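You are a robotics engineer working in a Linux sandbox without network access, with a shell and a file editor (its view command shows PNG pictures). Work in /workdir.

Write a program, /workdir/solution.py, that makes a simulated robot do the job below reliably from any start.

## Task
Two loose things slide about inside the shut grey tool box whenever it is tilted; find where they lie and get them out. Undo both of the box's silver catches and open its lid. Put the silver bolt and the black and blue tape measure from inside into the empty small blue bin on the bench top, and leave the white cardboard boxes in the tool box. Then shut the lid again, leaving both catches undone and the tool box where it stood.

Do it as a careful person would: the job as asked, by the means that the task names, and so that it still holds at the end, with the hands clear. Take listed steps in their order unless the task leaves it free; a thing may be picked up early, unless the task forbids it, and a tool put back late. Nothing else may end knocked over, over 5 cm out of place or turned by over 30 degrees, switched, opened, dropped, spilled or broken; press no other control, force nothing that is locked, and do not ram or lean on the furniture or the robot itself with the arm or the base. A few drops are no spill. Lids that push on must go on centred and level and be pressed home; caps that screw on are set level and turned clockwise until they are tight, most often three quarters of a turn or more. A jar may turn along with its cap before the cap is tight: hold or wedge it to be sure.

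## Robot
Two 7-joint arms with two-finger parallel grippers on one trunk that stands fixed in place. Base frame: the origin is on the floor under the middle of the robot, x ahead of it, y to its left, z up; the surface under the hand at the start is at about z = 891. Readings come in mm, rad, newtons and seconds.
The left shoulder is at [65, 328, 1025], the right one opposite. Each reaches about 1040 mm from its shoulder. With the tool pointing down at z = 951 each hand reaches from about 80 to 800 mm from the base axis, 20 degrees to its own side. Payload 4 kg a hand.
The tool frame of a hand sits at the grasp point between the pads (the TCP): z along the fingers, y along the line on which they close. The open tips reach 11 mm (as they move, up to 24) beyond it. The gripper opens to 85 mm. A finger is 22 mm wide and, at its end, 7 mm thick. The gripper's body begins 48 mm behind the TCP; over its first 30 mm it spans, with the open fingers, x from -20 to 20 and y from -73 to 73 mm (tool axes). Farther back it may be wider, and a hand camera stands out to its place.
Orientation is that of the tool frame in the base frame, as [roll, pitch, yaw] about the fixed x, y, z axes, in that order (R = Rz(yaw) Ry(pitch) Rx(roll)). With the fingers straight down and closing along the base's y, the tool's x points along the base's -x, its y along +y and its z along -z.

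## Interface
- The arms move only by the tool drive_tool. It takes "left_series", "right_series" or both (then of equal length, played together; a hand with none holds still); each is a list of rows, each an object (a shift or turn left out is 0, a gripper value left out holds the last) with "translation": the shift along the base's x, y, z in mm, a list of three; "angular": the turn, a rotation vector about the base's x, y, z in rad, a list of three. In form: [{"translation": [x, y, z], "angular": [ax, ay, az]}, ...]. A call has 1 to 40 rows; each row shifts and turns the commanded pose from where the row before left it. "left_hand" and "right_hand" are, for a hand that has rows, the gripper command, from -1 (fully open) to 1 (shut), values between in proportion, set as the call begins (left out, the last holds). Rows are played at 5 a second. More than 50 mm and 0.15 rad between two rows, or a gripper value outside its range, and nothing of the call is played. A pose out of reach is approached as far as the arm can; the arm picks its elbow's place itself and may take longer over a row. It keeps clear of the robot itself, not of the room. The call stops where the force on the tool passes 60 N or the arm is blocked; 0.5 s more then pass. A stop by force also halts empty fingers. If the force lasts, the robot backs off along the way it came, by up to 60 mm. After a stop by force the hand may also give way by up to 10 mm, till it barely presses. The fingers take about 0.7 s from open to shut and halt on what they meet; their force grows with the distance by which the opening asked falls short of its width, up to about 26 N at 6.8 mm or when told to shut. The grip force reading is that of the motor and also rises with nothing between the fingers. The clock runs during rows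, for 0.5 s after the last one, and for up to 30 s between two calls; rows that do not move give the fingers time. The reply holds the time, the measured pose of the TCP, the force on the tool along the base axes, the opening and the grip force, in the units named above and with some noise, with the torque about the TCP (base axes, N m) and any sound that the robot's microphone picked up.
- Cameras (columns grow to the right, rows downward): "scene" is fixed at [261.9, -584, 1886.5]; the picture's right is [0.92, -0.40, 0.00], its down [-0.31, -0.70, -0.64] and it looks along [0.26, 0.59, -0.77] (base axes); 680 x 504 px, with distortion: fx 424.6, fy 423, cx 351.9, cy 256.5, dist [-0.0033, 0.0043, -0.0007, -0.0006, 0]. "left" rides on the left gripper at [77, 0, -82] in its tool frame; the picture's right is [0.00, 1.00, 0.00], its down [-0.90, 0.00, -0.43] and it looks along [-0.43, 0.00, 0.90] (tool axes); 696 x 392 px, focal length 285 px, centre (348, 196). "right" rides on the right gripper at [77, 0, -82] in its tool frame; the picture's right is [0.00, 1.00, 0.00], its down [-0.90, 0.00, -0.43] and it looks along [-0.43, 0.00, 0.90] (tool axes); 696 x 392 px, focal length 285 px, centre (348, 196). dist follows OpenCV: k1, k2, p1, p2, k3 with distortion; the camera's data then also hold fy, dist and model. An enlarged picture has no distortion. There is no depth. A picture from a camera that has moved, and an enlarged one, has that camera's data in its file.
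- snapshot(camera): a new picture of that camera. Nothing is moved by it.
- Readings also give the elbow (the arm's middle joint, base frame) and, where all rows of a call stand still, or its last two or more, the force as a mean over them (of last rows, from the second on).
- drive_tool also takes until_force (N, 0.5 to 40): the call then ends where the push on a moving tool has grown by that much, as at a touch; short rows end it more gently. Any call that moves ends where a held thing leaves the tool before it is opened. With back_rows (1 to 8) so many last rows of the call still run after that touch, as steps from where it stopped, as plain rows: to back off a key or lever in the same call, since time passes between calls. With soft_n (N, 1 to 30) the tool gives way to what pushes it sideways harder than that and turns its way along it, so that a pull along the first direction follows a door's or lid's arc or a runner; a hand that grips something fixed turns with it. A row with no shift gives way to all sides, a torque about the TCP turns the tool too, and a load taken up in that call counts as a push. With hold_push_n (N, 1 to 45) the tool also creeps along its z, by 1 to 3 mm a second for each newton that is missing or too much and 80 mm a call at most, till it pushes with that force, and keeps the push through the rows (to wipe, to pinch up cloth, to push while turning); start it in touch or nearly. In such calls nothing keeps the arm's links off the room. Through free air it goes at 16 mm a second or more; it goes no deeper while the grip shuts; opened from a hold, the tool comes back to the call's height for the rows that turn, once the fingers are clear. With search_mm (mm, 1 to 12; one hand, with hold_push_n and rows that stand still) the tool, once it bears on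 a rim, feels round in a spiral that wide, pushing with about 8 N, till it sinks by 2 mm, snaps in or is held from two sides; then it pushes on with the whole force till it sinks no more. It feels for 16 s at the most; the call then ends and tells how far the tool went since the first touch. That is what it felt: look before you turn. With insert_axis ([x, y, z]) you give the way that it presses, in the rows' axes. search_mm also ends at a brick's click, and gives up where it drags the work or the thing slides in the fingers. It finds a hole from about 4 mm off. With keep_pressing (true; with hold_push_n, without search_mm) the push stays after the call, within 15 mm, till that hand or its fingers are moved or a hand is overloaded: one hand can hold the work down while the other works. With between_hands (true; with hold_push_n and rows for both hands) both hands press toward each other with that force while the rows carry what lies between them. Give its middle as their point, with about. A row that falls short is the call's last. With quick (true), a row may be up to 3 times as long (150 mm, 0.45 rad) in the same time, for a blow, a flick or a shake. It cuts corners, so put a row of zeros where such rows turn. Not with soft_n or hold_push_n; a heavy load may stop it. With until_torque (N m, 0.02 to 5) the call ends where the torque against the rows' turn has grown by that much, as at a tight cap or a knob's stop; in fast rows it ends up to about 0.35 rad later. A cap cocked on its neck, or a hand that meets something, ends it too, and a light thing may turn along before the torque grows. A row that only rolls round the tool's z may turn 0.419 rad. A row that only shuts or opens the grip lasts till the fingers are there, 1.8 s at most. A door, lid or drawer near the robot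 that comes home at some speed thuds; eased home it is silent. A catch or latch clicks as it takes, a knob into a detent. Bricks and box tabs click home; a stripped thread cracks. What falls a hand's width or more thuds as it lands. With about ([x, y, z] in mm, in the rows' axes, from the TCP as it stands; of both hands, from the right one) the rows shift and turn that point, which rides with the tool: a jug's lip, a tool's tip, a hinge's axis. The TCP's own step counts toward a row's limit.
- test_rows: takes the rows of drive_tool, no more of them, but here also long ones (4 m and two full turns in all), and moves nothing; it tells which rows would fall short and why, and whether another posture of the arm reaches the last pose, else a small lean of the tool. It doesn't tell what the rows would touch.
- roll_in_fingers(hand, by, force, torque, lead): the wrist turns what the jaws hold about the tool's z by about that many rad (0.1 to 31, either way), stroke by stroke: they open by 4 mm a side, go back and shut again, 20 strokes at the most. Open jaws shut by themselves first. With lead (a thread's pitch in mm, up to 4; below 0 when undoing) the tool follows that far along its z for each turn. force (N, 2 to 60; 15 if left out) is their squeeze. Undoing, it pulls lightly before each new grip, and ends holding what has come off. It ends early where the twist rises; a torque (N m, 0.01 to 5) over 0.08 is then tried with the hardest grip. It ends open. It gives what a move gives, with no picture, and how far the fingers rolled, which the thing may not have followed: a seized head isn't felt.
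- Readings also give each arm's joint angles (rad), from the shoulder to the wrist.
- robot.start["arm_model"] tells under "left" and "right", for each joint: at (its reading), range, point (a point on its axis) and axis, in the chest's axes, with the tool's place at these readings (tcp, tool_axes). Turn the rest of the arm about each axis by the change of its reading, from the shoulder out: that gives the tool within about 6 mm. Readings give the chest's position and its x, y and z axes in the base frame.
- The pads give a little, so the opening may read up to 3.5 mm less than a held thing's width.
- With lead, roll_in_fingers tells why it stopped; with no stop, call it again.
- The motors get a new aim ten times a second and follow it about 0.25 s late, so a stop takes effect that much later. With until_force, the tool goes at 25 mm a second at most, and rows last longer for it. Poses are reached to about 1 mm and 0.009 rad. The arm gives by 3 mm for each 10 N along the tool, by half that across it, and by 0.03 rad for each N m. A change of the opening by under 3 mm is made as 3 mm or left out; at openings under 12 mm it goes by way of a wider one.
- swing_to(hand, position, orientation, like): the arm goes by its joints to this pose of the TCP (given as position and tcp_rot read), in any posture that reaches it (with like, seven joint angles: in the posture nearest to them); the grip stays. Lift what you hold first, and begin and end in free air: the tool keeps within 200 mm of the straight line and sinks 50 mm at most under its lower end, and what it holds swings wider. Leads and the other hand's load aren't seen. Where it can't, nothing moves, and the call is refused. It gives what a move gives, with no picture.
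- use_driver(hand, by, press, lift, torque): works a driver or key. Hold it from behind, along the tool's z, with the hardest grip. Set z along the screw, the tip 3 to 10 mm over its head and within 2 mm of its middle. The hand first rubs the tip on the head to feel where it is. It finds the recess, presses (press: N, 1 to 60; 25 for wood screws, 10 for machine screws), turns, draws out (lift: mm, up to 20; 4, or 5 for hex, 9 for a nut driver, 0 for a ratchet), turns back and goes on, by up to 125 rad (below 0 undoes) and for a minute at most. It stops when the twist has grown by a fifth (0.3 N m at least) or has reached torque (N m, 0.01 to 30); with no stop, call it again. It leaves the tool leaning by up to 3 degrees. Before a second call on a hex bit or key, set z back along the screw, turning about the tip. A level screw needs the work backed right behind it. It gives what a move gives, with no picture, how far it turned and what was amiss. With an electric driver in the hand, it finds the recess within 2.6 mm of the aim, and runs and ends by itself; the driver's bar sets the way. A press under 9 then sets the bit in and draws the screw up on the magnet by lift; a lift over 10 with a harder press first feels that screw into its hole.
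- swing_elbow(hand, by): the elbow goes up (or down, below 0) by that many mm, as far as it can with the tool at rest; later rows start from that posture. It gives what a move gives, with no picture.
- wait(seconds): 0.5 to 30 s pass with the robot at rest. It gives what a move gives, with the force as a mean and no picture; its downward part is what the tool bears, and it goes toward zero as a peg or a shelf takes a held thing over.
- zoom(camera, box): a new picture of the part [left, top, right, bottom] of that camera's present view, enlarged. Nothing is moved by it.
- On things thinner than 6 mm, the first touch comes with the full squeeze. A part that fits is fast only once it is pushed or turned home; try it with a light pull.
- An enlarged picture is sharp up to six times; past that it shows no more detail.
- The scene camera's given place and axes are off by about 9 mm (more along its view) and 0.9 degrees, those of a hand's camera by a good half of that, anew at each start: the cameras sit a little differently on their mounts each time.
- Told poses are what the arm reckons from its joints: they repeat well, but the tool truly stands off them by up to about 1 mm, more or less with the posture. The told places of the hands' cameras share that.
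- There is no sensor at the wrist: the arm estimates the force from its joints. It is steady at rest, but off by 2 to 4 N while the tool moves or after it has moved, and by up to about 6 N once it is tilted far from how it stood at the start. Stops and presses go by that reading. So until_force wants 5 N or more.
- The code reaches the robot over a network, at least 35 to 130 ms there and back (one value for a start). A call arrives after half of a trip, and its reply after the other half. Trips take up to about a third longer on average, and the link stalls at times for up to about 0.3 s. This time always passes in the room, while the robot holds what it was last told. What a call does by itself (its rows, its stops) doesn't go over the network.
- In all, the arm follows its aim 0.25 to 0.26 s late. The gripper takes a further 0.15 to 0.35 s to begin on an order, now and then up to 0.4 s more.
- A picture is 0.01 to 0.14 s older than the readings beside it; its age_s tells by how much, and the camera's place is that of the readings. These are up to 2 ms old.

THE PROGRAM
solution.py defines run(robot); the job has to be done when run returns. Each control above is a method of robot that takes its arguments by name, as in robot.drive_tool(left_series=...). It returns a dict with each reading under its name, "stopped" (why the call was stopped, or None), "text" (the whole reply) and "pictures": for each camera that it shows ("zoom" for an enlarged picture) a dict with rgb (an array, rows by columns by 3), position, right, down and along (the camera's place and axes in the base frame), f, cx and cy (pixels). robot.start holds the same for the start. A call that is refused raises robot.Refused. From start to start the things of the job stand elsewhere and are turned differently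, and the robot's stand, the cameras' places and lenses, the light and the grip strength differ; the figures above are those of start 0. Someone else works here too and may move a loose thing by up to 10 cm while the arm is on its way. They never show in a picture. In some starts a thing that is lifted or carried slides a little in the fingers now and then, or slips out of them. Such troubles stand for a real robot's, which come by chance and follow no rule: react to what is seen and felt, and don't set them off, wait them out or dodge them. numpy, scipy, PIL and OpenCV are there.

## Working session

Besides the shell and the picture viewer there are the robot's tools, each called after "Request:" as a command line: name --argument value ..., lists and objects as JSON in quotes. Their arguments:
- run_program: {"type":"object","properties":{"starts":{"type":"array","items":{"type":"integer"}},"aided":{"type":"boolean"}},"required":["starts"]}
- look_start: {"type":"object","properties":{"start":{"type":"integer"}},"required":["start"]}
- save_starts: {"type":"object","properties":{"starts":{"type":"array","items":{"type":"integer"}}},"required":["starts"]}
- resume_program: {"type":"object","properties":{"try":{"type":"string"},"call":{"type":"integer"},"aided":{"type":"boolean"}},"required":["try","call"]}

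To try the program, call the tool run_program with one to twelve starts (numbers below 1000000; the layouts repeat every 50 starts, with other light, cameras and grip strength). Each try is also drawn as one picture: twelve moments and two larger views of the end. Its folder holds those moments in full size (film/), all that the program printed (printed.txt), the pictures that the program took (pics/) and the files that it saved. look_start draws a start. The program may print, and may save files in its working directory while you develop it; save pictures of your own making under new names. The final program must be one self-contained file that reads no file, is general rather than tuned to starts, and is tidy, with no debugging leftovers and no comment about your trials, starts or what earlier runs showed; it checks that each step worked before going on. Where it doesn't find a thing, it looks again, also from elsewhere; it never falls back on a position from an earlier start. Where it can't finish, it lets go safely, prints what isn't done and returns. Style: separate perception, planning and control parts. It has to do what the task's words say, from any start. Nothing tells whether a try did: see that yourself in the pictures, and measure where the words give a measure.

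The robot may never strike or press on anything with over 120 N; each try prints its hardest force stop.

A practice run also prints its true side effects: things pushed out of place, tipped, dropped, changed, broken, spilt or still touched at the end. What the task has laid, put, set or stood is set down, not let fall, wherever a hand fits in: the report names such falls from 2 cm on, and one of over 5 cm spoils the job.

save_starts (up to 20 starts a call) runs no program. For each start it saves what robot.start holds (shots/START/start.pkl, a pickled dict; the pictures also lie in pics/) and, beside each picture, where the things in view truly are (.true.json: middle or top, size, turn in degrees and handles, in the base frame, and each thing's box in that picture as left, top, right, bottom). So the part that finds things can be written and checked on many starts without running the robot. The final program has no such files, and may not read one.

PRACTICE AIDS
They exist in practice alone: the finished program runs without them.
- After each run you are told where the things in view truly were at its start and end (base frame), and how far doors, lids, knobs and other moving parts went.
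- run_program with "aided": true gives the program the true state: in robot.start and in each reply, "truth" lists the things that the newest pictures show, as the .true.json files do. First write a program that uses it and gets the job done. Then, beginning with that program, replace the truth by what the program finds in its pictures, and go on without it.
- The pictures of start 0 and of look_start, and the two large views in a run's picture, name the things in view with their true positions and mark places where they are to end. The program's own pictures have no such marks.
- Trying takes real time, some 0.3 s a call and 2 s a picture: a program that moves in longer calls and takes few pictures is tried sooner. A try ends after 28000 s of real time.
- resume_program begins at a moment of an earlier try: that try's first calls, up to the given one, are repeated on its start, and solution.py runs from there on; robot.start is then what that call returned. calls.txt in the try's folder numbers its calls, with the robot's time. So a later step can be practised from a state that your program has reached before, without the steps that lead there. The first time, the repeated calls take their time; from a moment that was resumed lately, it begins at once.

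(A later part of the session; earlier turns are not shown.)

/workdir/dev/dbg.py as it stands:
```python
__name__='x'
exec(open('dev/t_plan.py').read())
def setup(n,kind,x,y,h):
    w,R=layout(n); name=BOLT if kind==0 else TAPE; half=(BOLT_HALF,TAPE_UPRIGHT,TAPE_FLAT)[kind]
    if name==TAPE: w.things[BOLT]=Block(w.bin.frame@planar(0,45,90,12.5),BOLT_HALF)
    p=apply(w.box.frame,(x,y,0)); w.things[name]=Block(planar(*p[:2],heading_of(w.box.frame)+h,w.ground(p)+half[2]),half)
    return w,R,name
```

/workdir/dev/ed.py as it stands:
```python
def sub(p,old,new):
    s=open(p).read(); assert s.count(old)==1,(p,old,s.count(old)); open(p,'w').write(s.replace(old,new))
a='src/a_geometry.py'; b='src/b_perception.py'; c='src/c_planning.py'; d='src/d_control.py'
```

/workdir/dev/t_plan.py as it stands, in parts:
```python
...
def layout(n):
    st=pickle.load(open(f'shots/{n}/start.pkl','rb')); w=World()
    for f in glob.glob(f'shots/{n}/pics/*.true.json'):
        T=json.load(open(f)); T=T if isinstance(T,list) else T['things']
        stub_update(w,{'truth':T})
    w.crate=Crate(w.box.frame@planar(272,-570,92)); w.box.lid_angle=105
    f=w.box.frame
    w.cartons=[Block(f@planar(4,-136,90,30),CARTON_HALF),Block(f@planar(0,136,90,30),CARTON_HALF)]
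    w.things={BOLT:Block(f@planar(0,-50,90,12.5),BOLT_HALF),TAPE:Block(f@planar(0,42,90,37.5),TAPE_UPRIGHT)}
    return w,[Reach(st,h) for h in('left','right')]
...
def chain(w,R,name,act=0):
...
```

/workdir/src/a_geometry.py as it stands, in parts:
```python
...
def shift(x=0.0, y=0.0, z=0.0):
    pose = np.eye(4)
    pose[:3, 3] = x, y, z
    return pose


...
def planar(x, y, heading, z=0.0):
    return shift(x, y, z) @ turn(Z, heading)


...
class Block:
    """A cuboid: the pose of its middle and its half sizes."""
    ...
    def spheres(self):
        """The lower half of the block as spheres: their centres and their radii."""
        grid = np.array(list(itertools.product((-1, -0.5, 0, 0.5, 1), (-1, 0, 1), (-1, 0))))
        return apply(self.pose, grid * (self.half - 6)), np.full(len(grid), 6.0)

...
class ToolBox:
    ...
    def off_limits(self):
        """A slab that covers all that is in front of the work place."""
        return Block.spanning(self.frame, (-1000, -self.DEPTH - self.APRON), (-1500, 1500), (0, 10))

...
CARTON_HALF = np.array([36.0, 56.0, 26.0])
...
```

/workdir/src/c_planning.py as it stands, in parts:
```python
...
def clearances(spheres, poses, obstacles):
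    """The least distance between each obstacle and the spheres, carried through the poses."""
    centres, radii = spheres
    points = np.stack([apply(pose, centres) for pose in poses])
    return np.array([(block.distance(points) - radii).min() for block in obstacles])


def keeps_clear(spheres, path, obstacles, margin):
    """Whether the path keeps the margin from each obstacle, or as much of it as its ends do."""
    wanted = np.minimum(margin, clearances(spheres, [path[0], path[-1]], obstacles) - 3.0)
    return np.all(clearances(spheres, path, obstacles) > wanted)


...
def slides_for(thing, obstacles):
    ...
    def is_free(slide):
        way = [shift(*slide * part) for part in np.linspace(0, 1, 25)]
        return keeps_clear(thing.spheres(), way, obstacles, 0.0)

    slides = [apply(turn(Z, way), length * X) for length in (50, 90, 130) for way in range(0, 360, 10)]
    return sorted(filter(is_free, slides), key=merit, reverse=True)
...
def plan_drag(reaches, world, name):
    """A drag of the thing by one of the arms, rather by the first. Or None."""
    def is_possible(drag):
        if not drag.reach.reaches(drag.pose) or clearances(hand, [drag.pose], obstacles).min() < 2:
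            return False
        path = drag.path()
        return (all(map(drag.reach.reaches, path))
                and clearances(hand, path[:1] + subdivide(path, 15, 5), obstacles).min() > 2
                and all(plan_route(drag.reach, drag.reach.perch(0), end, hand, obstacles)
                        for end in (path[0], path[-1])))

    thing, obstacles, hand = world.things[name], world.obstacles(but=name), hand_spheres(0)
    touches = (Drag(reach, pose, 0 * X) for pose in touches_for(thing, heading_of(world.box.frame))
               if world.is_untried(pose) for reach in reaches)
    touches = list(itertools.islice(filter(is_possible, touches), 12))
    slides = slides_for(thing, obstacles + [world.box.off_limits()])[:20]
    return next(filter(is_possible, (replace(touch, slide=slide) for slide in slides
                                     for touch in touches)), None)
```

```bash
cd /workdir && export OMP_NUM_THREADS=1 OPENBLAS_NUM_THREADS=1 && python3 - <<'E'
exec(open('dev/ed.py').read())
sub('dev/t_plan.py',"planar(4,-136,90,30),CARTON_HALF),Block(f@planar(0,136,90,30)","planar(4,-136,0,30),CARTON_HALF),Block(f@planar(0,136,0,30)")
sub(c,'''        return keeps_clear(thing.spheres(), way, obstacles, 0.0)

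''','''        return np.all(clearances(thing.spheres(), way, obstacles) > least)

    least = np.minimum(0, clearances(thing.spheres(), [shift()], obstacles)) - 2
''')
sub(c,"[world.box.off_limits()])[:20]","[world.box.off_limits()])[:40]")
E
python3 - <<'E'
exec(open('dev/dbg.py').read())
for case in [(6,0,-79,-158,86),(6,0,-92,-167,90),(18,0,-73,-149,130),(14,0,-52,-133,103),(14,0,-67,-186,0),(15,0,-84,-137,80),(36,0,70,-150,90),(2,0,-123,-104,98),(15,1,-52,-157,86)]:
    w,R,name=setup(*case); t=time.time(); print(case,chain(w,R,name)[0],round(time.time()-t))
E
python3 dev/t_plan.py
```

```text
(6, 0, -79, -158, 86) ['L drag t22 [ 9. 49.]', 'L c50 t20 bench', 'R c2 t0'] 16
(6, 0, -92, -167, 90) ['R c68 t41'] 8
(18, 0, -73, -149, 130) ['L drag t22 [ 9. 49.]', 'L c34 t20'] 14
(14, 0, -52, -133, 103) ['L drag t10 [ 0. 90.]', 'L c30 t22'] 12
(14, 0, -67, -186, 0) ['NONE'] 8
(15, 0, -84, -137, 80) ['L drag t22 [17. 47.]', 'L c58 t22'] 13
(36, 0, 70, -150, 90) ['NONE'] 6
(2, 0, -123, -104, 98) ['R drag t36 [-17.  47.]', 'R c45 t30'] 19
(15, 1, -52, -157, 86) ['L drag t0 [  0. 130.]', 'L c30 t28'] 4
0  L c7 t20 | R c10 t30 5s ## 1  L c7 t20 | R c10 t40 5s ## 2  L c2 t0 | L c5 t10 3s ## 3  L c2 t0 | L c5 t10 3s ## 4  L c2 t0 | L c5 t10 2s ## 5  L c3 t0 | L c3 t0 3s ## 6  R c18 t20 | R c10 t30 5s ## 7  L c2 t0 | L c5 t10 3s ## 8  R c16 t10 | R c6 t20 4s ## 9  L c3 t0 | L c3 t0 3s ## 10  R c16 t10 | R c10 t30 4s ## 11  L c7 t20 | L c6 t20 5s ## 12  L c5 t10 | R c6 t20 4s ## 13  L c3 t0 | L c5 t10 2s ## 14  L c3 t0 | L c5 t10 3s ## 15  L c3 t0 | L c5 t10 3s ## 16  L c7 t20 | L c5 t10 3s ## 17  L c2 t0 | L c3 t0 3s ## 18  L c2 t0 | L c5 t10 2s ## 19  L c7 t20 | R c8 t20 5s ## 20  L c6 t20 bench > R c5 t20 | L c6 t20 bench > R c7 t20 6s ## 21  L c5 t10 | L c5 t10 4s ## 22  L c7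 t20 | R c10 t40 6s ## 23  L c5 t10 | R c10 t30 4s ## 24  L c3 t0 | L c5 t10 3s ## 25  L c2 t0 | L c5 t10 2s ## 26  L c2 t0 | L c5 t10 3s ## 27  L c3 t0 | L c3 t0 3s ## 28  L c5 t10 | L c5 t10 4s ## 29  L c3 t0 bench > R c2 t0 | R c18 t31 7s ## 30  L c3 t0 | L c5 t10 3s ## 31  L c5 t10 | L c5 t10 3s ## 32  L c3 t0 | L c5 t10 3s ## 33  L c5 t10 | R c10 t30 5s ## 34  L c5 t10 | R c10 t30 4s ## 35  L c3 t0 | L c5 t10 3s ## 36  L c3 t0 | L c3 t0 3s ## 37  R c2 t0 | R c7 t10 NOWAY 4s ## 38  L c2 t0 | L c5 t10 3s ## 39  R c16 t10 | R c10 t30 5s ## 40  L c2 t0 | L c5 t10 3s ## 41  L c5 t10 | R c10 t30 4s ## 42  L c7 t20 | R c10 t30 6s ## 43  L c7 t20 | R c8 t20 6s ## 44  L c2 t0 | L c5 t10 3s ## 45  L c7 t20 | R c10 t30 5s ## 46  L c2 t0 | L c5 t10 3s ## 47  L c2 t0 | L c5 t10 3s ## 48  L c7 t20 | R c10 t40 5s ## 49  L c3 t0 | L c5 t10 3s ## 
```

```bash
cd /workdir && ls && wc -l src/*.py && cat dev/build.sh && cat src/a_geometry.py
```

```text
dev
m.png
m0.png
m1.png
old
pics
runs
shots
solution.py
src
start0
summ.py
  316 src/a_geometry.py
  517 src/b_perception.py
  459 src/c_planning.py
  476 src/d_control.py
 1768 total
#!/bin/bash
# build.sh [final]
cd /workdir
if [ "$1" = final ]; then cat src/a_geometry.py src/b_perception.py src/c_planning.py src/d_control.py | grep -v '^ *note(' > solution.py
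else cat src/a_geometry.py src/b_perception.py src/c_planning.py src/d_control.py $1 dev/shim.py > solution.py; fi
python3 -m py_compile solution.py && wc -l solution.py; rm -rf __pycache__
"""Empty the bolt and the tape measure from the tool box into the small blue bin.

The file has four parts: geometry (frames and the shapes of the things), perception (pictures
to poses), planning (poses to paths) and control (paths to calls of the robot, and the job).
Lengths are in mm and angles in degrees, unless a name says otherwise. Poses are 4 x 4 matrices.
"""
import itertools
from contextlib import suppress
from dataclasses import dataclass, field, replace
from functools import partial
from typing import Callable

import cv2
import numpy as np
from scipy import optimize
from scipy.spatial.transform import Rotation


# ======================================================================================
# Geometry
# ======================================================================================

X, Y, Z = np.eye(3)


def shift(x=0.0, y=0.0, z=0.0):
    pose = np.eye(4)
    pose[:3, 3] = x, y, z
    return pose


def spin(rotation_vector):
    pose = np.eye(4)
    pose[:3, :3] = cv2.Rodrigues(np.asarray(rotation_vector, float))[0]
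    return pose


def turn(axis, angle):
    return spin(axis * np.radians(angle))


def planar(x, y, heading, z=0.0):
    return shift(x, y, z) @ turn(Z, heading)


def about(point, rotation):
    """The given rotation, made about a point."""
    return shift(*point) @ rotation @ shift(*-np.asarray(point))


def inverse(pose):
    return np.linalg.inv(pose)


def apply(pose, points):
    return np.asarray(points, float) @ pose[:3, :3].T + pose[:3, 3]


def place_of(pose):
    return pose[:3, 3]


def heading_of(pose):
    return np.degrees(np.arctan2(pose[1, 0], pose[0, 0]))


def unit(vector):
    return vector / np.linalg.norm(vector, axis=-1, keepdims=True)


def step_between(a, b):
    """The shift and the rotation vector (rad), in base axes, that lead from pose a to pose b."""
    return place_of(b) - place_of(a), Rotation.from_matrix(b[:3, :3] @ a[:3, :3].T).as_rotvec()


def apart(a, b):
    """The distance and the angle between two poses."""
    move, rotation = step_between(a, b)
    return np.linalg.norm(move), np.degrees(np.linalg.norm(rotation))


def is_near(a, b, distance, angle):
    return np.all(np.less(apart(a, b), (distance, angle)))


def subdivide(poses, step, angle):
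    """The poses after the first one, with enough poses in between to keep the steps small."""
    path = []
    for a, b in zip(poses, poses[1:]):
        move, rotation = step_between(a, b)
        count = int(np.ceil(max(1.0, *np.divide(apart(a, b), (step, angle))) - 1e-6))
        for part in np.arange(1, count + 1) / count:
            path.append(shift(*move * part) @ about(place_of(a), spin(rotation * part)) @ a)
    return path


@dataclass
class Block:
    """A cuboid: the pose of its middle and its half sizes."""
    pose: np.ndarray
    half: np.ndarray

    @classmethod
    def spanning(cls, frame, xs, ys, zs):
        spans = np.array([xs, ys, zs], float)
        return cls(frame @ shift(*spans.mean(axis=1)), np.ptp(spans, axis=1) / 2)

    def corners(self):
        return apply(self.pose, self.half * list(itertools.product((-1, 1), repeat=3)))

    def spheres(self):
        """The lower half of the block as spheres: their centres and their radii."""
        grid = np.array(list(itertools.product((-1, -0.5, 0, 0.5, 1), (-1, 0, 1), (-1, 0))))
        return apply(self.pose, grid * (self.half - 6)), np.full(len(grid), 6.0)

    def distance(self, points):
        """Signed distance of the points from the surface."""
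        excess = np.abs((points - place_of(self.pose)) @ self.pose[:3, :3]) - self.half
        outside = np.linalg.norm(np.maximum(excess, 0), axis=-1)
        return outside + np.minimum(excess.max(axis=-1), 0)

    def hides(self, eye, points, margin):
        """Whether the block, grown by the margin, lies between the eye and each of the points."""
        enters, leaves = 0.0, 1.0
        for axis, half in zip(self.pose[:3, :3].T, self.half + margin):
            start, slope = (eye - place_of(self.pose)) @ axis, points @ axis - eye @ axis + 1e-9
            middle, reach = -start / slope, half / np.abs(slope)
            enters, leaves = np.maximum(enters, middle - reach), np.minimum(leaves, middle + reach)
        return enters < leaves


BENCH_TOP = 891.0


@dataclass
class ToolBox:
    """The tool box. Its frame is under its middle, on the bench: x to the hinge, y to the left."""
    frame: np.ndarray
    lid_angle: float = 0.0

    DEPTH, WIDTH = 105.0, 200.0          # half sizes
    FLOOR, RIM, TOP = 4.0, 124.0, 174.0
    WALL = 3.0
    HINGE = (107.0, 0.0, 124.0)
    HANDLE = ((-9.0, 9.0), (-71.0, 71.0), (194.0, 208.0))
    TAB_WIDTH, TAB_GRIP = 70.0, (-119.0, 0.0, 132.0)
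    AJAR, LID_OPEN, LID_STOP = 8.0, 99.0, 105.0
    CATCH_SIDES = {"left": 110.0, "right": -110.0}
    CATCH_WIDTH, CATCH_PIVOT, CATCH_GRIP = 36.0, (-106.0, 0.0, 94.0), (-118.5, 0.0, 140.0)
    CATCH_PLATE = ((-120.0, -117.0), (-18.0, 18.0), (89.0, 147.0))
    CATCH_OPEN = 78.0
    APRON = 185.0                        # how far the work place reaches in front of the box

    def lid_frame(self, angle):
        """The frame of the box, as the lid has carried it along."""
        return self.frame @ about(self.HINGE, turn(Y, angle))

    def catch_frame(self, side, angle):
        swing = about(self.CATCH_PIVOT, turn(Y, -angle))
        return self.frame @ shift(y=self.CATCH_SIDES[side]) @ swing

    def walls(self):
        depth, width, height = self.DEPTH, self.WIDTH, (0, self.RIM)
        return [Block.spanning(self.frame, *spans, height) for s in (-1, 1) for spans in (
            ((s * depth, s * (depth - self.WALL)), (-width, width)),
            ((-depth, depth), (s * width, s * (width - self.WALL))))]

    def lid(self):
        frame = self.lid_frame(self.lid_angle)
        outline = (-self.DEPTH, self.DEPTH), (-self.WIDTH, self.WIDTH)
        return [Block.spanning(frame, *outline, (self.RIM, self.TOP)),
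                Block.spanning(frame, *self.HANDLE)]

    def blocks(self):
        """The room that the box takes, with all the room in which its catches swing."""
        catches = [Block.spanning(self.catch_frame(side, 0), (-160, -105), (-18, 18), (80, 145))
                   for side in self.CATCH_SIDES]
        return self.walls() + self.lid() + catches

    def floor(self):
        return self.frame @ shift(z=self.FLOOR), self.DEPTH - 10, self.WIDTH - 10

    def off_limits(self):
        """A slab that covers all that is in front of the work place."""
        return Block.spanning(self.frame, (-1000, -self.DEPTH - self.APRON), (-1500, 1500), (0, 10))

    def holds(self, point):
        x, y, _ = np.abs(apply(inverse(self.frame), point))
        return x < self.DEPTH and y < self.WIDTH


@dataclass
class Bin:
    """The small blue bin. Its frame is under its middle, on the bench, with y along it."""
    frame: np.ndarray

    DEPTH, WIDTH = 100.0, 150.0          # half sizes of the rim
    HEIGHT, FLOOR = 150.0, 4.0
    LIP, COLLAR, TAPER = 13.0, 40.0, 4.8

    def blocks(self):
        """The four sloping walls, and the collar that stands out from each of them."""
        blocks = []
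        for heading in (0, 90, 180, 270):
            out, along = (self.WIDTH, self.DEPTH) if heading % 180 else (self.DEPTH, self.WIDTH)
            frame = self.frame @ turn(Z, heading) @ shift(out, 0, self.HEIGHT) @ turn(Y, self.TAPER)
            wall = along - 1.5 * self.LIP
            blocks += [Block.spanning(frame, (-self.LIP, 0), (-along, along), (-self.COLLAR, 0)),
                       Block.spanning(frame, (-self.LIP, 4 - self.LIP), (-wall, wall), (-self.HEIGHT, 0))]
        return blocks

    def holds(self, point):
        x, y, z = np.abs(apply(inverse(self.frame), point))
        inset = self.LIP + max(0.0, self.HEIGHT - z) * np.tan(np.radians(self.TAPER))
        return x < self.DEPTH - inset and y < self.WIDTH - inset


class Crate(Bin):
    """The large blue bin, which is only in the way."""

    DEPTH, WIDTH, HEIGHT = 200.0, 300.0, 320.0
    LIP, COLLAR = 20.0, 60.0


BOLT, TAPE = "bolt", "tape measure"
BOLT_HALF = np.array([29.0, 9.5, 8.5])
BOLT_SHANK = 10.0
TAPE_UPRIGHT = np.array([36.0, 16.0, 33.5])
TAPE_FLAT = np.array([36.0, 33.5, 16.0])
CARTON_HALF = np.array([36.0, 56.0, 26.0])


@dataclass
class World:
    """What is known of the work place. Loose things are blocks, kept under their names.
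    Misses are the poses in which a hand has tried in vain to get hold of them."""
    box: ToolBox = None
    bin: Bin = None
    crate: Crate = None
    catches: dict = field(default_factory=dict)
    cartons: list = field(default_factory=list)
    things: dict = field(default_factory=dict)
    misses: list = field(default_factory=list)

    def fixtures(self):
        return [block for part in (self.box, self.bin, self.crate) if part for block in part.blocks()]

    def obstacles(self, but=None):
        return self.fixtures() + self.cartons + [b for name, b in self.things.items() if name != but]

    def ground(self, point):
        """The height of the surface under the point."""
        for vessel in (self.box, self.bin):
            if vessel and vessel.holds(point):
                return BENCH_TOP + vessel.FLOOR
        return BENCH_TOP

    def is_untried(self, pose):
        return not any(is_near(pose, miss, 15, 25) for miss in self.misses)

    def area_around(self, point, half):
        return shift(point[0], point[1], self.ground(point)), half, half

    def move_vessel(self, which, found):
        """Takes the box or the bin as it was found; what lay in it has gone along."""
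        before = getattr(self, which)
        for block in self.cartons + list(self.things.values()):
            if before.holds(place_of(block.pose)) and apart(before.frame, found.frame)[0] > 8:
                block.pose = found.frame @ inverse(before.frame) @ block.pose
        setattr(self, which, found)


FULL_GAP = 85.0
PAD_HALF_WIDTH = 11.0
CAMERA_PLACE = np.array([77.0, 0.0, -82.0])


def tip_length(gap):
    """How far the finger tips reach beyond the TCP: they swing forward as they shut."""
    return np.sqrt(57.15 ** 2 - (gap / 2 - 5.5) ** 2) - 32.6


def pointing(heading, pitch, lean=0.0):
    """A tool that points down, its camera toward the heading; pitch lifts the fingers that way."""
    return turn(Z, heading) @ turn(X, lean) @ turn(Y, -pitch) @ turn(X, 180)


def hand_spheres(gap):
    """The hand as spheres in the tool frame: their centres and their radii."""
    g, tip = gap / 2, tip_length(gap)
    knuckle = np.interp(gap, (10, 45, 85), (57, 61, 63)), np.interp(gap, (10, 45, 85), (-66, -73, -88))
    rods = [((0, -22, -70), (0, 22, -70), 20),               # palm
            ((0, 0, -110), (0, 0, -270), 42),                # wrist
            ((0, -15, -310), (0, 15, -310), 50),
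            ((80, 0, -98), (72, 0, -104), 21),               # camera
            ((58, -33, -155), (58, 33, -155), 18),
            ((-45, 0, -100), (-45, 0, -106), 21)]            # plug
    for s, t in itertools.product((-1, 1), repeat=2):
        rods += [((7.5 * t, s * (g + 3.5), tip - 3.5), (7.5 * t, s * (g + 3.5), tip - 38), 3.5),
                 ((2.5 * t, s * (g + 3.5), tip - 3.5), (2.5 * t, s * (g + 3.5), tip - 8), 3.5),
                 ((4 * t, s * (g + 8), tip - 13), (4 * t, s * (g + 8), tip - 40), 6.5),
                 ((10 * t, s * (g + 9), tip - 47), (7 * t, s * (g + 24), tip - 50), 9),
                 ((7 * t, s * (g + 24), tip - 50), (7 * t, s * knuckle[0], knuckle[1]), 8),
                 ((12 * t, s * (g + 8), tip - 47), (12 * t, 13 * s, -78), 8)]
    centres, radii = [], []
    for a, b, radius in rods:
        count = int(np.linalg.norm(np.subtract(a, b)) / (1.4 * radius)) + 2
        centres.append(np.linspace(a, b, count))
        radii += [radius] * count
    return np.concatenate(centres), np.array(radii, float)


def hand_hulls(gap):
    """The hand as convex bodies, each a set of points in the tool frame, with some room to spare."""
    ball = unit(np.array([way for way in itertools.product((-1, 0, 1), repeat=3) if any(way)]))
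    return [centre + (radius + 3) * ball for centre, radius in zip(*hand_spheres(gap))]
```

```bash
cd /workdir && cat src/b_perception.py
```

```text
# ======================================================================================
# Perception: cameras and pictures
# ======================================================================================

class Camera:
    """What is particular to a hand's camera: the gains that take out its colour cast, and how
    far it sits off its told place, as a shift and a rotation vector (rad) about the pads."""

    PADS = (0.0, 35.0, 105.0)

    def __init__(self, picture, tool):
        self.tool = inverse(told_pose(picture)) @ tool
        colours = np.float32(picture["rgb"]).reshape(-1, 3) + 1
        tints = colours / colours.mean(axis=1, keepdims=True)
        greys = tints[(np.ptp(tints, axis=1) < 0.35) & (np.abs(colours[:, 1] - 140) < 90)]
        self.gains = 1 / np.median(greys, axis=0) if len(greys) else np.ones(3, np.float32)
        self.error = np.zeros(6)

    def correction(self):
        return about(self.PADS, spin(self.error[3:])) @ shift(*self.error[:3])


class View:
    """A picture with its camera. The hulls (in the tool frame) are what stands in its way."""

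    BEHIND = -9000                           # the pixel given to a point behind the camera

    def __init__(self, picture, camera, hulls=()):
        self.rgb = cv2.GaussianBlur(np.float32(picture["rgb"]) * camera.gains, (0, 0), 0.7)
        self.tones = tone_of(self.rgb)
        self.lens = np.array([[picture["f"], 0, picture["cx"] - 0.5],
                              [0, picture["f"], picture["cy"] - 0.5], [0, 0, 1]])
        self.camera, self.told = camera, told_pose(picture)
        self.tool = self.told @ camera.tool
        self.free = np.pad(np.ones(np.subtract(self.rgb.shape[:2], 6), np.float32), 3)
        for pixels in (self.project(apply(self.tool, hull)) for hull in hulls):
            if pixels.min() > self.BEHIND:
                cv2.fillConvexPoly(self.free, cv2.convexHull(pixels.astype(np.int32)), 0)

    def pose(self):
        return self.told @ self.camera.correction()

    def project(self, points):
        rays = apply(inverse(self.pose()), points) @ self.lens.T
        return np.where(rays[..., 2:] > 5, rays[..., :2] / np.maximum(rays[..., 2:], 5), self.BEHIND)


def told_pose(picture):
    pose = shift(*picture["position"])
    pose[:3, :3] = np.transpose([picture[axis] for axis in ("right", "down", "along")])
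    return pose


def tone_of(rgb):
    return np.log(rgb / 25 + 1)


def sample(image, pixels):
    """The values of an image at an array of pixels; zero outside of it."""
    values = cv2.remap(image, np.float32(pixels.reshape(len(pixels), -1, 2)), None, cv2.INTER_LINEAR)
    return values.reshape(pixels.shape[:-1] + image.shape[2:])


# ======================================================================================
# Perception: searching level planes for the things
# ======================================================================================

class Plane:
    """A level grid over a rectangle and a border, onto which pictures are laid flat."""

    def __init__(self, frame, depth, width, border, step):
        x, y = np.mgrid[-depth - border:depth + border:step, -width - border:width + border:step]
        self.frame, self.step = frame, step
        self.points = apply(frame, np.dstack([x, y, 0 * x]))
        self.allowed = within(x, y, depth, width)

    def layer(self, views, height, feature, blocks=()):
        """A feature of what lies that high over each cell: its mean in the views that show it."""
        points, total, count = self.points + height * Z, 0, 0
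        for view in views:
            pixels = view.project(points)
            free = sample(view.free, pixels)
            for block in blocks:
                free[block.hides(place_of(view.pose()), points, margin=3.0)] = 0
            seen = cv2.erode(free, np.ones((5, 5))) > 0.99
            total, count = total + feature(sample(view.rgb, pixels)) * seen, count + seen
        return total / np.maximum(count, 1)

    def search(self, pattern, radius, headings, combine=sum):
        """The pose and the score of the best match. For the coordinates of a window that is
        turned to a heading, the pattern gives pairs of a layer and the weights to lay on it."""
        cells = int(radius / self.step)
        u, v = np.mgrid[-cells:cells + 1, -cells:cells + 1] * self.step
        best, best_score = None, -np.inf
        for heading in headings:
            window = (u + 1j * v) * np.exp(-1j * np.radians(heading))
            scores = combine([cv2.filter2D(np.float32(layer), -1, np.float32(weights),
                                           borderType=cv2.BORDER_CONSTANT)
                              for layer, weights in pattern(window.real, window.imag, heading)])
            _, score, _, (j, i) = cv2.minMaxLoc(np.where(self.allowed, scores, -9))
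            if score > best_score:
                x, y, z = self.points[i, j]
                best, best_score = planar(x, y, heading_of(self.frame) + heading, z), score
        return best, best_score


def within(x, y, depth, width):
    return (np.abs(x) <= depth) & (np.abs(y) <= width)


def mean_of(mask):
    return mask / mask.sum()


def ramp(values, low, high):
    return np.clip((values - low) / (high - low), 0, 1)


def jointly(scores):
    """A mean of scores that is low wherever any of them is."""
    return np.prod(np.maximum(scores, 0.01), axis=0) ** (1 / len(scores))


def grown(layer, cells):
    """The layer with its high parts grown by so many cells, or shrunk if that is below zero."""
    return (cv2.dilate if cells > 0 else cv2.erode)(layer, None, iterations=abs(cells))


def brightness(rgb):
    return rgb.max(axis=2)


def warmth(rgb):
    return (rgb[..., 0] - rgb[..., 2]) / (rgb[..., 2] + 25)


def blue(rgb):
    return ramp(warmth(rgb), -0.15, -0.3)


def darkness(rgb):
    """How much darker each cell is than those around it."""
    tone = tone_of(brightness(rgb))
    return ramp(cv2.morphologyEx(tone, cv2.MORPH_BLACKHAT, np.ones((17, 17))), 0.15, 0.5)


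def fine_detail(rgb):
    """How much lighter or darker than its surroundings each cell is, for narrow things only."""
    tone = np.uint8(np.clip(100 * tone_of(rgb[..., 0]), 0, 255))
    return np.tanh((np.float32(tone) - cv2.medianBlur(tone, 21)) / 20)


def slopes_of(rgb):
    """The slope of each colour's tone, as complex numbers."""
    along_x, along_y = np.gradient(tone_of(rgb), axis=(0, 1))
    return along_x + 1j * along_y


def lines(rgb):
    """Edges as complex numbers: twice the angle of the normal, and a strength of up to one."""
    squares = slopes_of(rgb) ** 2
    return squares.mean(axis=2) / (np.abs(squares).mean(axis=2) + 0.04 ** 2)


def facing(layer, heading):
    """Of a layer of lines: plus where their normal has that heading, minus where it is across."""
    return (layer * np.exp(-2j * np.radians(heading))).real


def dark_spots(rgb):
    """A layer whose sum over a shape tells how much of its outline is sharp and darker inside."""
    slope = slopes_of(rgb)[..., 1:].mean(axis=2)
    slope *= np.abs(slope) / (np.abs(slope) ** 2 + 0.04 ** 2)
    return np.gradient(slope.real, axis=0) + np.gradient(slope.imag, axis=1)


def rim_weights(x, y, depth, width):
    """Weights for lines that face along x, which give one on the rim of a rectangle."""
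    sides = ramp(np.abs(np.abs(x) - depth), 7, 0) * (np.abs(y) < width - 10)
    ends = ramp(np.abs(np.abs(y) - width), 7, 0) * (np.abs(x) < depth - 10)
    return (mean_of(sides) - mean_of(ends)) / 2


def search_box(views, plane, lid_angle):
    """Where the views look most like the tool box: its outline and, if it is shut, its plain
    grey top with the black handle. Its front is the side toward the robot."""
    is_shut = lid_angle < ToolBox.AJAR
    edges, blues = (plane.layer(views, ToolBox.TOP if is_shut else ToolBox.RIM, feature)
                    for feature in (lines, blue))
    dark = plane.layer(views, np.mean(ToolBox.HANDLE[2]), darkness)

    def pattern(x, y, heading):
        top = within(x, y, ToolBox.DEPTH - 15, ToolBox.WIDTH - 15) & ~within(x, y, 45, 105)
        return [(facing(edges, heading), rim_weights(x, y, ToolBox.DEPTH, ToolBox.WIDTH)),
                (dark * is_shut, 0.5 * mean_of(within(x, y, 10, 70))),
                (blues + np.abs(edges) * is_shut, -mean_of(top))]

    frame, _ = plane.search(pattern, 240, range(0, 180, 3))
    return ToolBox(frame @ turn(Z, 180 * (frame[:2, 0] @ frame[:2, 3] < 0)), lid_angle)


def search_bin(views, plane, kind):
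    """Where the views look most like the open top of a blue bin of that kind."""
    edges, blues = (plane.layer(views, kind.HEIGHT, feature) for feature in (lines, blue))
    borders = plane.layer(views, kind.HEIGHT, lambda rgb: lines(60 * blue(rgb)[..., None]))
    depth, width, lip = kind.DEPTH, kind.WIDTH, kind.LIP

    def pattern(x, y, heading):
        top = within(x, y, depth, width)
        return [(facing(edges + borders, heading), 0.5 * rim_weights(x, y, depth, width)),
                (facing(edges, heading), 0.5 * rim_weights(x, y, depth - lip, width - lip)),
                (blues, mean_of(top) - 0.5 * mean_of(within(x, y, depth + 30, width + 30) & ~top))]

    return kind(plane.search(pattern, np.hypot(depth, width) + 45, range(-90, 90, 3))[0])


def search_for(kind, views, plane, lid_angle=0.0):
    return search_box(views, plane, lid_angle) if kind is ToolBox else search_bin(views, plane, kind)


def find_cartons(view, box):
    """The cardboard boxes in the open tool box, by the coloured band along their white tops."""
    depth, width, height = CARTON_HALF
    plane = Plane(box.frame @ shift(z=box.FLOOR + height), box.DEPTH - 25, box.WIDTH - 25, 45, 2.0)
    bands = plane.layer([view], height, lambda rgb: blue(rgb[..., ::-1]))
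    light = plane.layer([view], height, lambda rgb: tone_of(rgb[..., 0]))
    light = ramp(light - np.median(light), 0.0, 0.3)
    edges = plane.layer([view], height, lines)

    def pattern(x, y, heading):
        top = within(x, y, depth, width)
        band = top & (x > depth - 19)
        return [(bands, mean_of(band) - mean_of(top & ~band)),
                (light, mean_of(top) - mean_of(within(x, y, depth + 8, width + 8) & ~top)),
                (facing(edges, heading), 0.3 * rim_weights(x, y, depth, width))]

    cartons = []
    while True:
        pose, score = plane.search(pattern, 80, range(0, 360, 5))
        if score < 0.9:
            return cartons
        cartons.append(Block(pose, CARTON_HALF))
        plane.allowed &= cartons[-1].distance(plane.points) > depth - 8


def tape_hulls(half):
    """Points on the hull of the tape measure's case, and on those of the discs on its faces."""
    angles = np.linspace(0, np.pi, 11)
    arch = np.c_[np.cos(angles), 0 * angles, np.sin(angles)]
    profile = np.r_[arch * (36, 0, 39.5) - 6 * Z, [(-36, 0, -33.5), (36, 0, -33.5)]]
    disc = 27 * np.r_[arch, -arch]
    hulls = np.r_[profile - 13.5 * Y, profile + 13.5 * Y], disc - 16 * Y, disc + 16 * Y
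    return [apply(turn(X, 90 * (half[2] < half[1])), hull) for hull in hulls]


def find_tape(view, area, blocks):
    """The tape measure, upright or flat, or None. It has a sharp outline, a case that is darker
    and warmer in hue than the ground, and a blue disc on each face."""
    plane, level, eye = Plane(*area, 55, 2.0), 30.0, place_of(view.pose())
    light, warm, blues = (plane.layer([view], level, feature, blocks)
                          for feature in (brightness, warmth, blue))
    seen = light > 0
    if not seen.any():
        return None
    dark = ramp(light / np.percentile(light[seen], 70), 0.9, 0.6) * (1 - blues) * seen
    black = dark * (0.3 + 0.7 * ramp(warm - np.median(warm[seen]), 0.01, 0.06))
    spots, near_blue = plane.layer([view], level, dark_spots), grown(blues, 2)

    def pattern(x, _, heading):
        def silhouette(hull):
            cast = eye + (hull - eye) * (near[2] + level - eye[2]) / (hull - eye)[:, 2:]
            cells = ((cast - near) @ plane.frame[:3, :3])[:, 1::-1] / plane.step + len(x) // 2
            return cv2.convexHull(np.int32(np.round(16 * cells)))

        stance = planar(*near[:2], heading_of(plane.frame) + heading, near[2] + half[2])
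        hulls = [apply(stance, hull) for hull in tape_hulls(half)]
        contours = [silhouette(np.concatenate(hulls)),
                    silhouette(min(hulls[1:], key=lambda hull: np.linalg.norm(hull - eye)))]
        whole, disc = (cv2.fillConvexPoly(0 * x, contour, 1, shift=4) for contour in contours)
        case = whole - disc
        return [(spots, whole * 16 / cv2.arcLength(contours[0], True)),
                (black, mean_of(case + 3 * grown(case, -1)) - 0.7 * mean_of(grown(whole, 6) - whole)),
                (near_blue, mean_of(disc - grown(disc, -2)))]

    best, best_score = None, 0.4
    for half, step in ((TAPE_UPRIGHT, 3), (TAPE_FLAT, 6)):
        near = np.r_[eye[:2], plane.frame[2, 3]]
        for _ in range(2):
            rough, _ = plane.search(pattern, 90, step * np.arange(0, 60, 4), jointly)
            near = place_of(rough)
        headings = heading_of(inverse(plane.frame) @ rough) + step * np.arange(-3, 4)
        pose, score = plane.search(pattern, 90, headings, jointly)
        note("tape", round(score, 2), place_of(pose).round())
        if score > best_score:
            best, best_score = Block(shift(z=half[2]) @ pose, half), score
    return best


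def find_bolt(view, area, blocks):
    """The bolt, or None. It is a gleam between darker flanks, which ends both ways."""
    plane, length = Plane(*area, 45, 1.25), BOLT_HALF[0]
    detail = plane.layer([view], 7, fine_detail, blocks)
    marked = plane.layer([view], 7, lambda rgb: ramp(abs(fine_detail(rgb)), 0.15, 0.7) - 0.2, blocks)

    def pattern(x, y, _):
        gleam, body = within(x, y, length - 1, 2.5), within(x, y, length, 6.5)
        beyond = within(x, y, length + 22, 6.5) & ~within(x, y, length + 3, 6.5)
        beside = within(x, y, length, 22) & ~within(x, y, length, 12)
        return [(detail, 0.5 * (mean_of(gleam) - mean_of(body & ~within(x, y, length, 3.5)))),
                (marked, mean_of(body) - 0.7 * mean_of(beyond) - 0.7 * mean_of(beside))]

    pose, score = plane.search(pattern, length + 24, range(0, 180, 3))
    note("bolt", round(score, 2), place_of(pose).round())
    return Block(shift(z=BOLT_HALF[2]) @ pose, BOLT_HALF) if score > 0.76 else None


def find_thing(view, world, name, area):
    """The loose thing of that name, or None. The area is a frame on the ground and half sizes."""
    blocks = world.obstacles(but=name) + [world.box.off_limits()]
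    return (find_bolt if name == BOLT else find_tape)(view, area, blocks)


def lies_like(found, before):
    """Whether a thing was found, and so near its place before that the same grasp will do."""
    return found and within(*place_of(inverse(before.pose) @ found.pose)[:2], 22, 7)


# ======================================================================================
# Perception: laying the edges of a model on those in the pictures
# ======================================================================================

NARROW, WIDE = (6, 3), (16, 8, 4)            # pixels searched beside an edge, round by round


def strokes(a, b, spare=0.0, length=16.0):
    """A straight edge as short strokes (pairs of points), sparing some length at both ends."""
    a, b = np.array([a, b], float)
    a, b = a + spare * unit(b - a), b - spare * unit(b - a)
    points = np.linspace(a, b, int(np.linalg.norm(b - a) / length) + 2)
    return np.stack([points[:-1], points[1:]], axis=1)


def outline(depth, width, z, spare):
    corners = [(s * depth, t * width, z) for s, t in ((-1, -1), (-1, 1), (1, 1), (1, -1), (-1, -1))]
    return np.concatenate([strokes(a, b, spare) for a, b in zip(corners, corners[1:])])


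class EdgeMatch:
    """For each stroke of a model, the edge that a view shows within some pixels of it."""

    def __init__(self, view, edges, reach):
        ends = view.project(edges)
        self.normals = unit((ends[:, 1] - ends[:, 0]) @ [[0, 1], [-1, 0]] + 1e-9)
        across = np.arange(-reach - 2, reach + 2.1, 0.5)
        along = np.linspace(ends[:, 0], ends[:, 1], 9, axis=1)
        pixels = along[:, None] + across[:, None, None] * self.normals[:, None, None]
        profiles = sample(view.tones, pixels).mean(axis=2)
        slopes = np.sqrt(((profiles[:, 4:] - profiles[:, :-4]) ** 2).mean(axis=2))
        before, here, after = slopes[:, :-2], slopes[:, 1:-1], slopes[:, 2:]
        bend = np.minimum(before - 2 * here + after, -1e-9)
        offsets = across[3:-3] + np.clip(0.25 * (before - after) / bend, -0.25, 0.25)
        weights = here ** 2 / (here ** 2 + 0.03 ** 2) * (here >= np.maximum(before, after))
        merit = weights * here ** 0.25 * np.exp(-0.5 * (offsets / reach) ** 2)
        best = np.arange(len(ends)), merit.argmax(axis=1)
        self.seen = sample(view.free, pixels).min(axis=(1, 2)) > 0.99
        self.offsets, self.weights = offsets[best], weights[best] * self.seen
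        self.pixels = ends.mean(axis=1) + self.offsets[:, None] * self.normals

    def misfit(self, view, edges):
        gaps = (view.project(edges).mean(axis=1) - self.pixels) * self.normals
        return gaps.sum(axis=1) * self.weights


def fit_edges(sketch, spread, reaches):
    """The values, each about as near to zero as its spread says, for which the sketched edges
    (pairs of a view and strokes) lie on those in the pictures. The reaches narrow the search."""
    values = np.zeros(len(spread))
    for reach in reaches:
        matches = [EdgeMatch(view, edges, reach) for view, edges in sketch(values)]

        def misfit(trial):
            gaps = np.concatenate([m.misfit(*pair) for m, pair in zip(matches, sketch(trial))])
            return np.r_[gaps / (1 + (6 * gaps / reach) ** 2) ** 0.4, 2 * trial / spread]

        values = optimize.least_squares(misfit, values, x_scale=spread, max_nfev=15).x
    return values


def support(sketched, least):
    """The share of the strokes in sight, of at least so many, that the pictures bear out."""
    matches = [EdgeMatch(view, edges, 3) for view, edges in sketched]
    found = sum(m.weights[np.abs(m.offsets) < 2.5].sum() for m in matches)
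    return found / max(least, sum(m.seen.sum() for m in matches))


def pad_edges(gap, beyond=0.0):
    """The edges of the pads that stand out against what is behind them, or lines beyond these."""
    side, tip = -PAD_HALF_WIDTH - 0.7 - beyond, tip_length(gap) + 0.4
    return np.concatenate([edge for y in np.multiply((-1, 1), gap / 2 + 0.7 - beyond) for edge in (
        strokes((side, y, tip - 30), (side, y, tip - 6), length=6),
        strokes((-7, y, tip + beyond), (7, y, tip + beyond), length=4))])


def calibrate(camera, pictures, gap):
    """Finds where a camera sits from where its pictures show the dark pads; tells if it could."""
    views = [View(picture, camera) for picture in pictures]
    lightest = np.max([view.tones.mean(axis=2) for view in views], axis=0)
    offsets = np.stack(np.mgrid[-16:16:0.8, -16:16:0.8, -32:32:1.4], axis=-1)

    def lightness(beyond):
        points = apply(camera.tool, pad_edges(gap, beyond).mean(axis=1))
        rays = (points - offsets[..., None, :]) @ views[0].lens.T
        return sample(lightest, np.concatenate(rays[..., :2] / rays[..., 2:])).mean(axis=-1)

    rough = offsets.reshape(-1, 3)[np.argmax(lightness(0.7) + lightness(2.0) - 2 * lightness(-0.7))]

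    def sketch(offset):
        camera.error = np.r_[rough + offset, 0, 0, 0]
        return [(view, apply(view.tool, pad_edges(gap))) for view in views]

    sketched = sketch(fit_edges(sketch, (12, 12, 12), NARROW))
    note("mount", rough, camera.error[:3].round(1), [round(support([pair], 1), 2) for pair in sketched])
    return max(support([pair], len(pair[1])) for pair in sketched) > 0.6


def edges_of(part, lid_turn=0.0):
    """The straight edges by which the tool box or a bin is told in a picture."""
    if not isinstance(part, ToolBox):
        return apply(part.frame, np.concatenate([
            outline(part.DEPTH - inset, part.WIDTH - inset, part.HEIGHT - 0.7, 1.5 * part.LIP)
            for inset in (0.3, part.LIP)]))
    depth, width, lid_frame = part.DEPTH - 1, part.WIDTH, part.lid_frame(part.lid_angle + lid_turn)
    if part.lid_angle < part.AJAR:
        return apply(lid_frame, outline(depth, width, part.TOP, 4))
    rim = outline(depth, width - 1, part.RIM, 15)
    lid = [strokes((-depth, y, part.RIM), (-depth, y, part.TOP), 3, 8) for y in (-width, width)]
    if part.lid_angle < 60:
        return apply(lid_frame, np.concatenate(lid + [outline(depth, width, part.TOP, 4)]))
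    lid += [rim, strokes((-depth, -width, part.TOP), (-depth, width, part.TOP), 4)]
    return np.concatenate([apply(lid_frame, np.concatenate(lid)), apply(part.frame, rim)])


def fit(part, views, reaches, lid_play=0.01, tuned=None):
    """The tool box or bin, moved till its edges lie on those in the views, and their support.
    The lid may turn by about its play; a camera that is given is corrected along the way."""
    seat = tuned and tuned.error.copy()
    spread = (15, 15, 4, lid_play) + (3 * (1.5,) + 3 * (0.012,) if tuned else ())

    def moved(values):
        return replace(part, frame=part.frame @ planar(*values[:3]))

    def sketch(values):
        if tuned:
            tuned.error = seat + values[4:]
        edges = edges_of(moved(values), values[3])
        return [(view, edges) for view in views]

    best = fit_edges(sketch, spread, reaches)
    fitted = moved(best)
    if isinstance(part, ToolBox):
        fitted.lid_angle = max(0.0, part.lid_angle + best[3])
    return fitted, support(sketch(best), 15)


def survey_for(kind, views):
    """The tool box or a bin, wherever it is within reach, if the views show it well; or None."""
    plane = Plane(shift(650, 0, BENCH_TOP), 650, 850, 150, 5.0)
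    part, _ = fit(search_for(kind, views, plane), views, WIDE)
    edges = edges_of(part)
    share = max(support([(view, edges)], 0.8 * len(edges)) for view in views)
    note("survey", kind.__name__, round(share, 2), place_of(part.frame).round(), round(heading_of(part.frame)))
    return part if share > 0.66 else None


def track(part, view, lid_play=0.01, roaming=False, least=0.55):
    """The tool box or the small bin as the view shows it at its last place, or, if it is roaming,
    anywhere near there. None if less than the least share of its edges is borne out."""
    def guesses():
        yield part, NARROW
        yield part, WIDE
        if roaming:
            plane = Plane(part.frame, 160, 160, 250, 5.0)
            yield search_for(type(part), [view], plane, getattr(part, "lid_angle", 0.0)), WIDE

    best = None
    for guess, reaches in guesses():
        fitted, share = fit(guess, [view], reaches, lid_play)
        note("track", type(part).__name__, round(share, 2), place_of(fitted.frame)[:2].round(1), round(heading_of(fitted.frame), 1), round(getattr(fitted, "lid_angle", 0), 1))
        if share > least:
            best, least = fitted, share + 0.08
        if share > 0.8:
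            break
    return best


def track_lid(box, view):
    """The tool box with its lid at whichever angle the view shows it; or None."""
    def merit(guess):
        match = EdgeMatch(view, edges_of(guess), 6)
        return (match.weights * (1 - np.abs(match.offsets) / 10) - 0.3)[match.seen].sum()

    guesses = [replace(box, lid_angle=angle) for angle in np.arange(0, box.LID_STOP + 2, 0.75)]
    return track(max(guesses, key=merit), view, lid_play=3.0)


def catch_angle(box, side, view):
    """How far the view shows a catch to stand out from the box; zero if it does not."""
    (face, _), (left, right), (_, end) = box.CATCH_PLATE
    edges = np.concatenate([strokes((face, left, end), (face, right, end), 2, 4)] +
                           [strokes((face, y, end - 25), (face, y, end), 1, 6) for y in (left, right)])
    angles = np.arange(36, 82, 2)
    shares = [support([(view, apply(box.catch_frame(side, angle), edges))], len(edges))
              for angle in angles]
    note("catch", np.round(shares, 1))
    return angles[shares >= np.maximum(0.76, max(shares) - 0.2)].max(initial=0)
```

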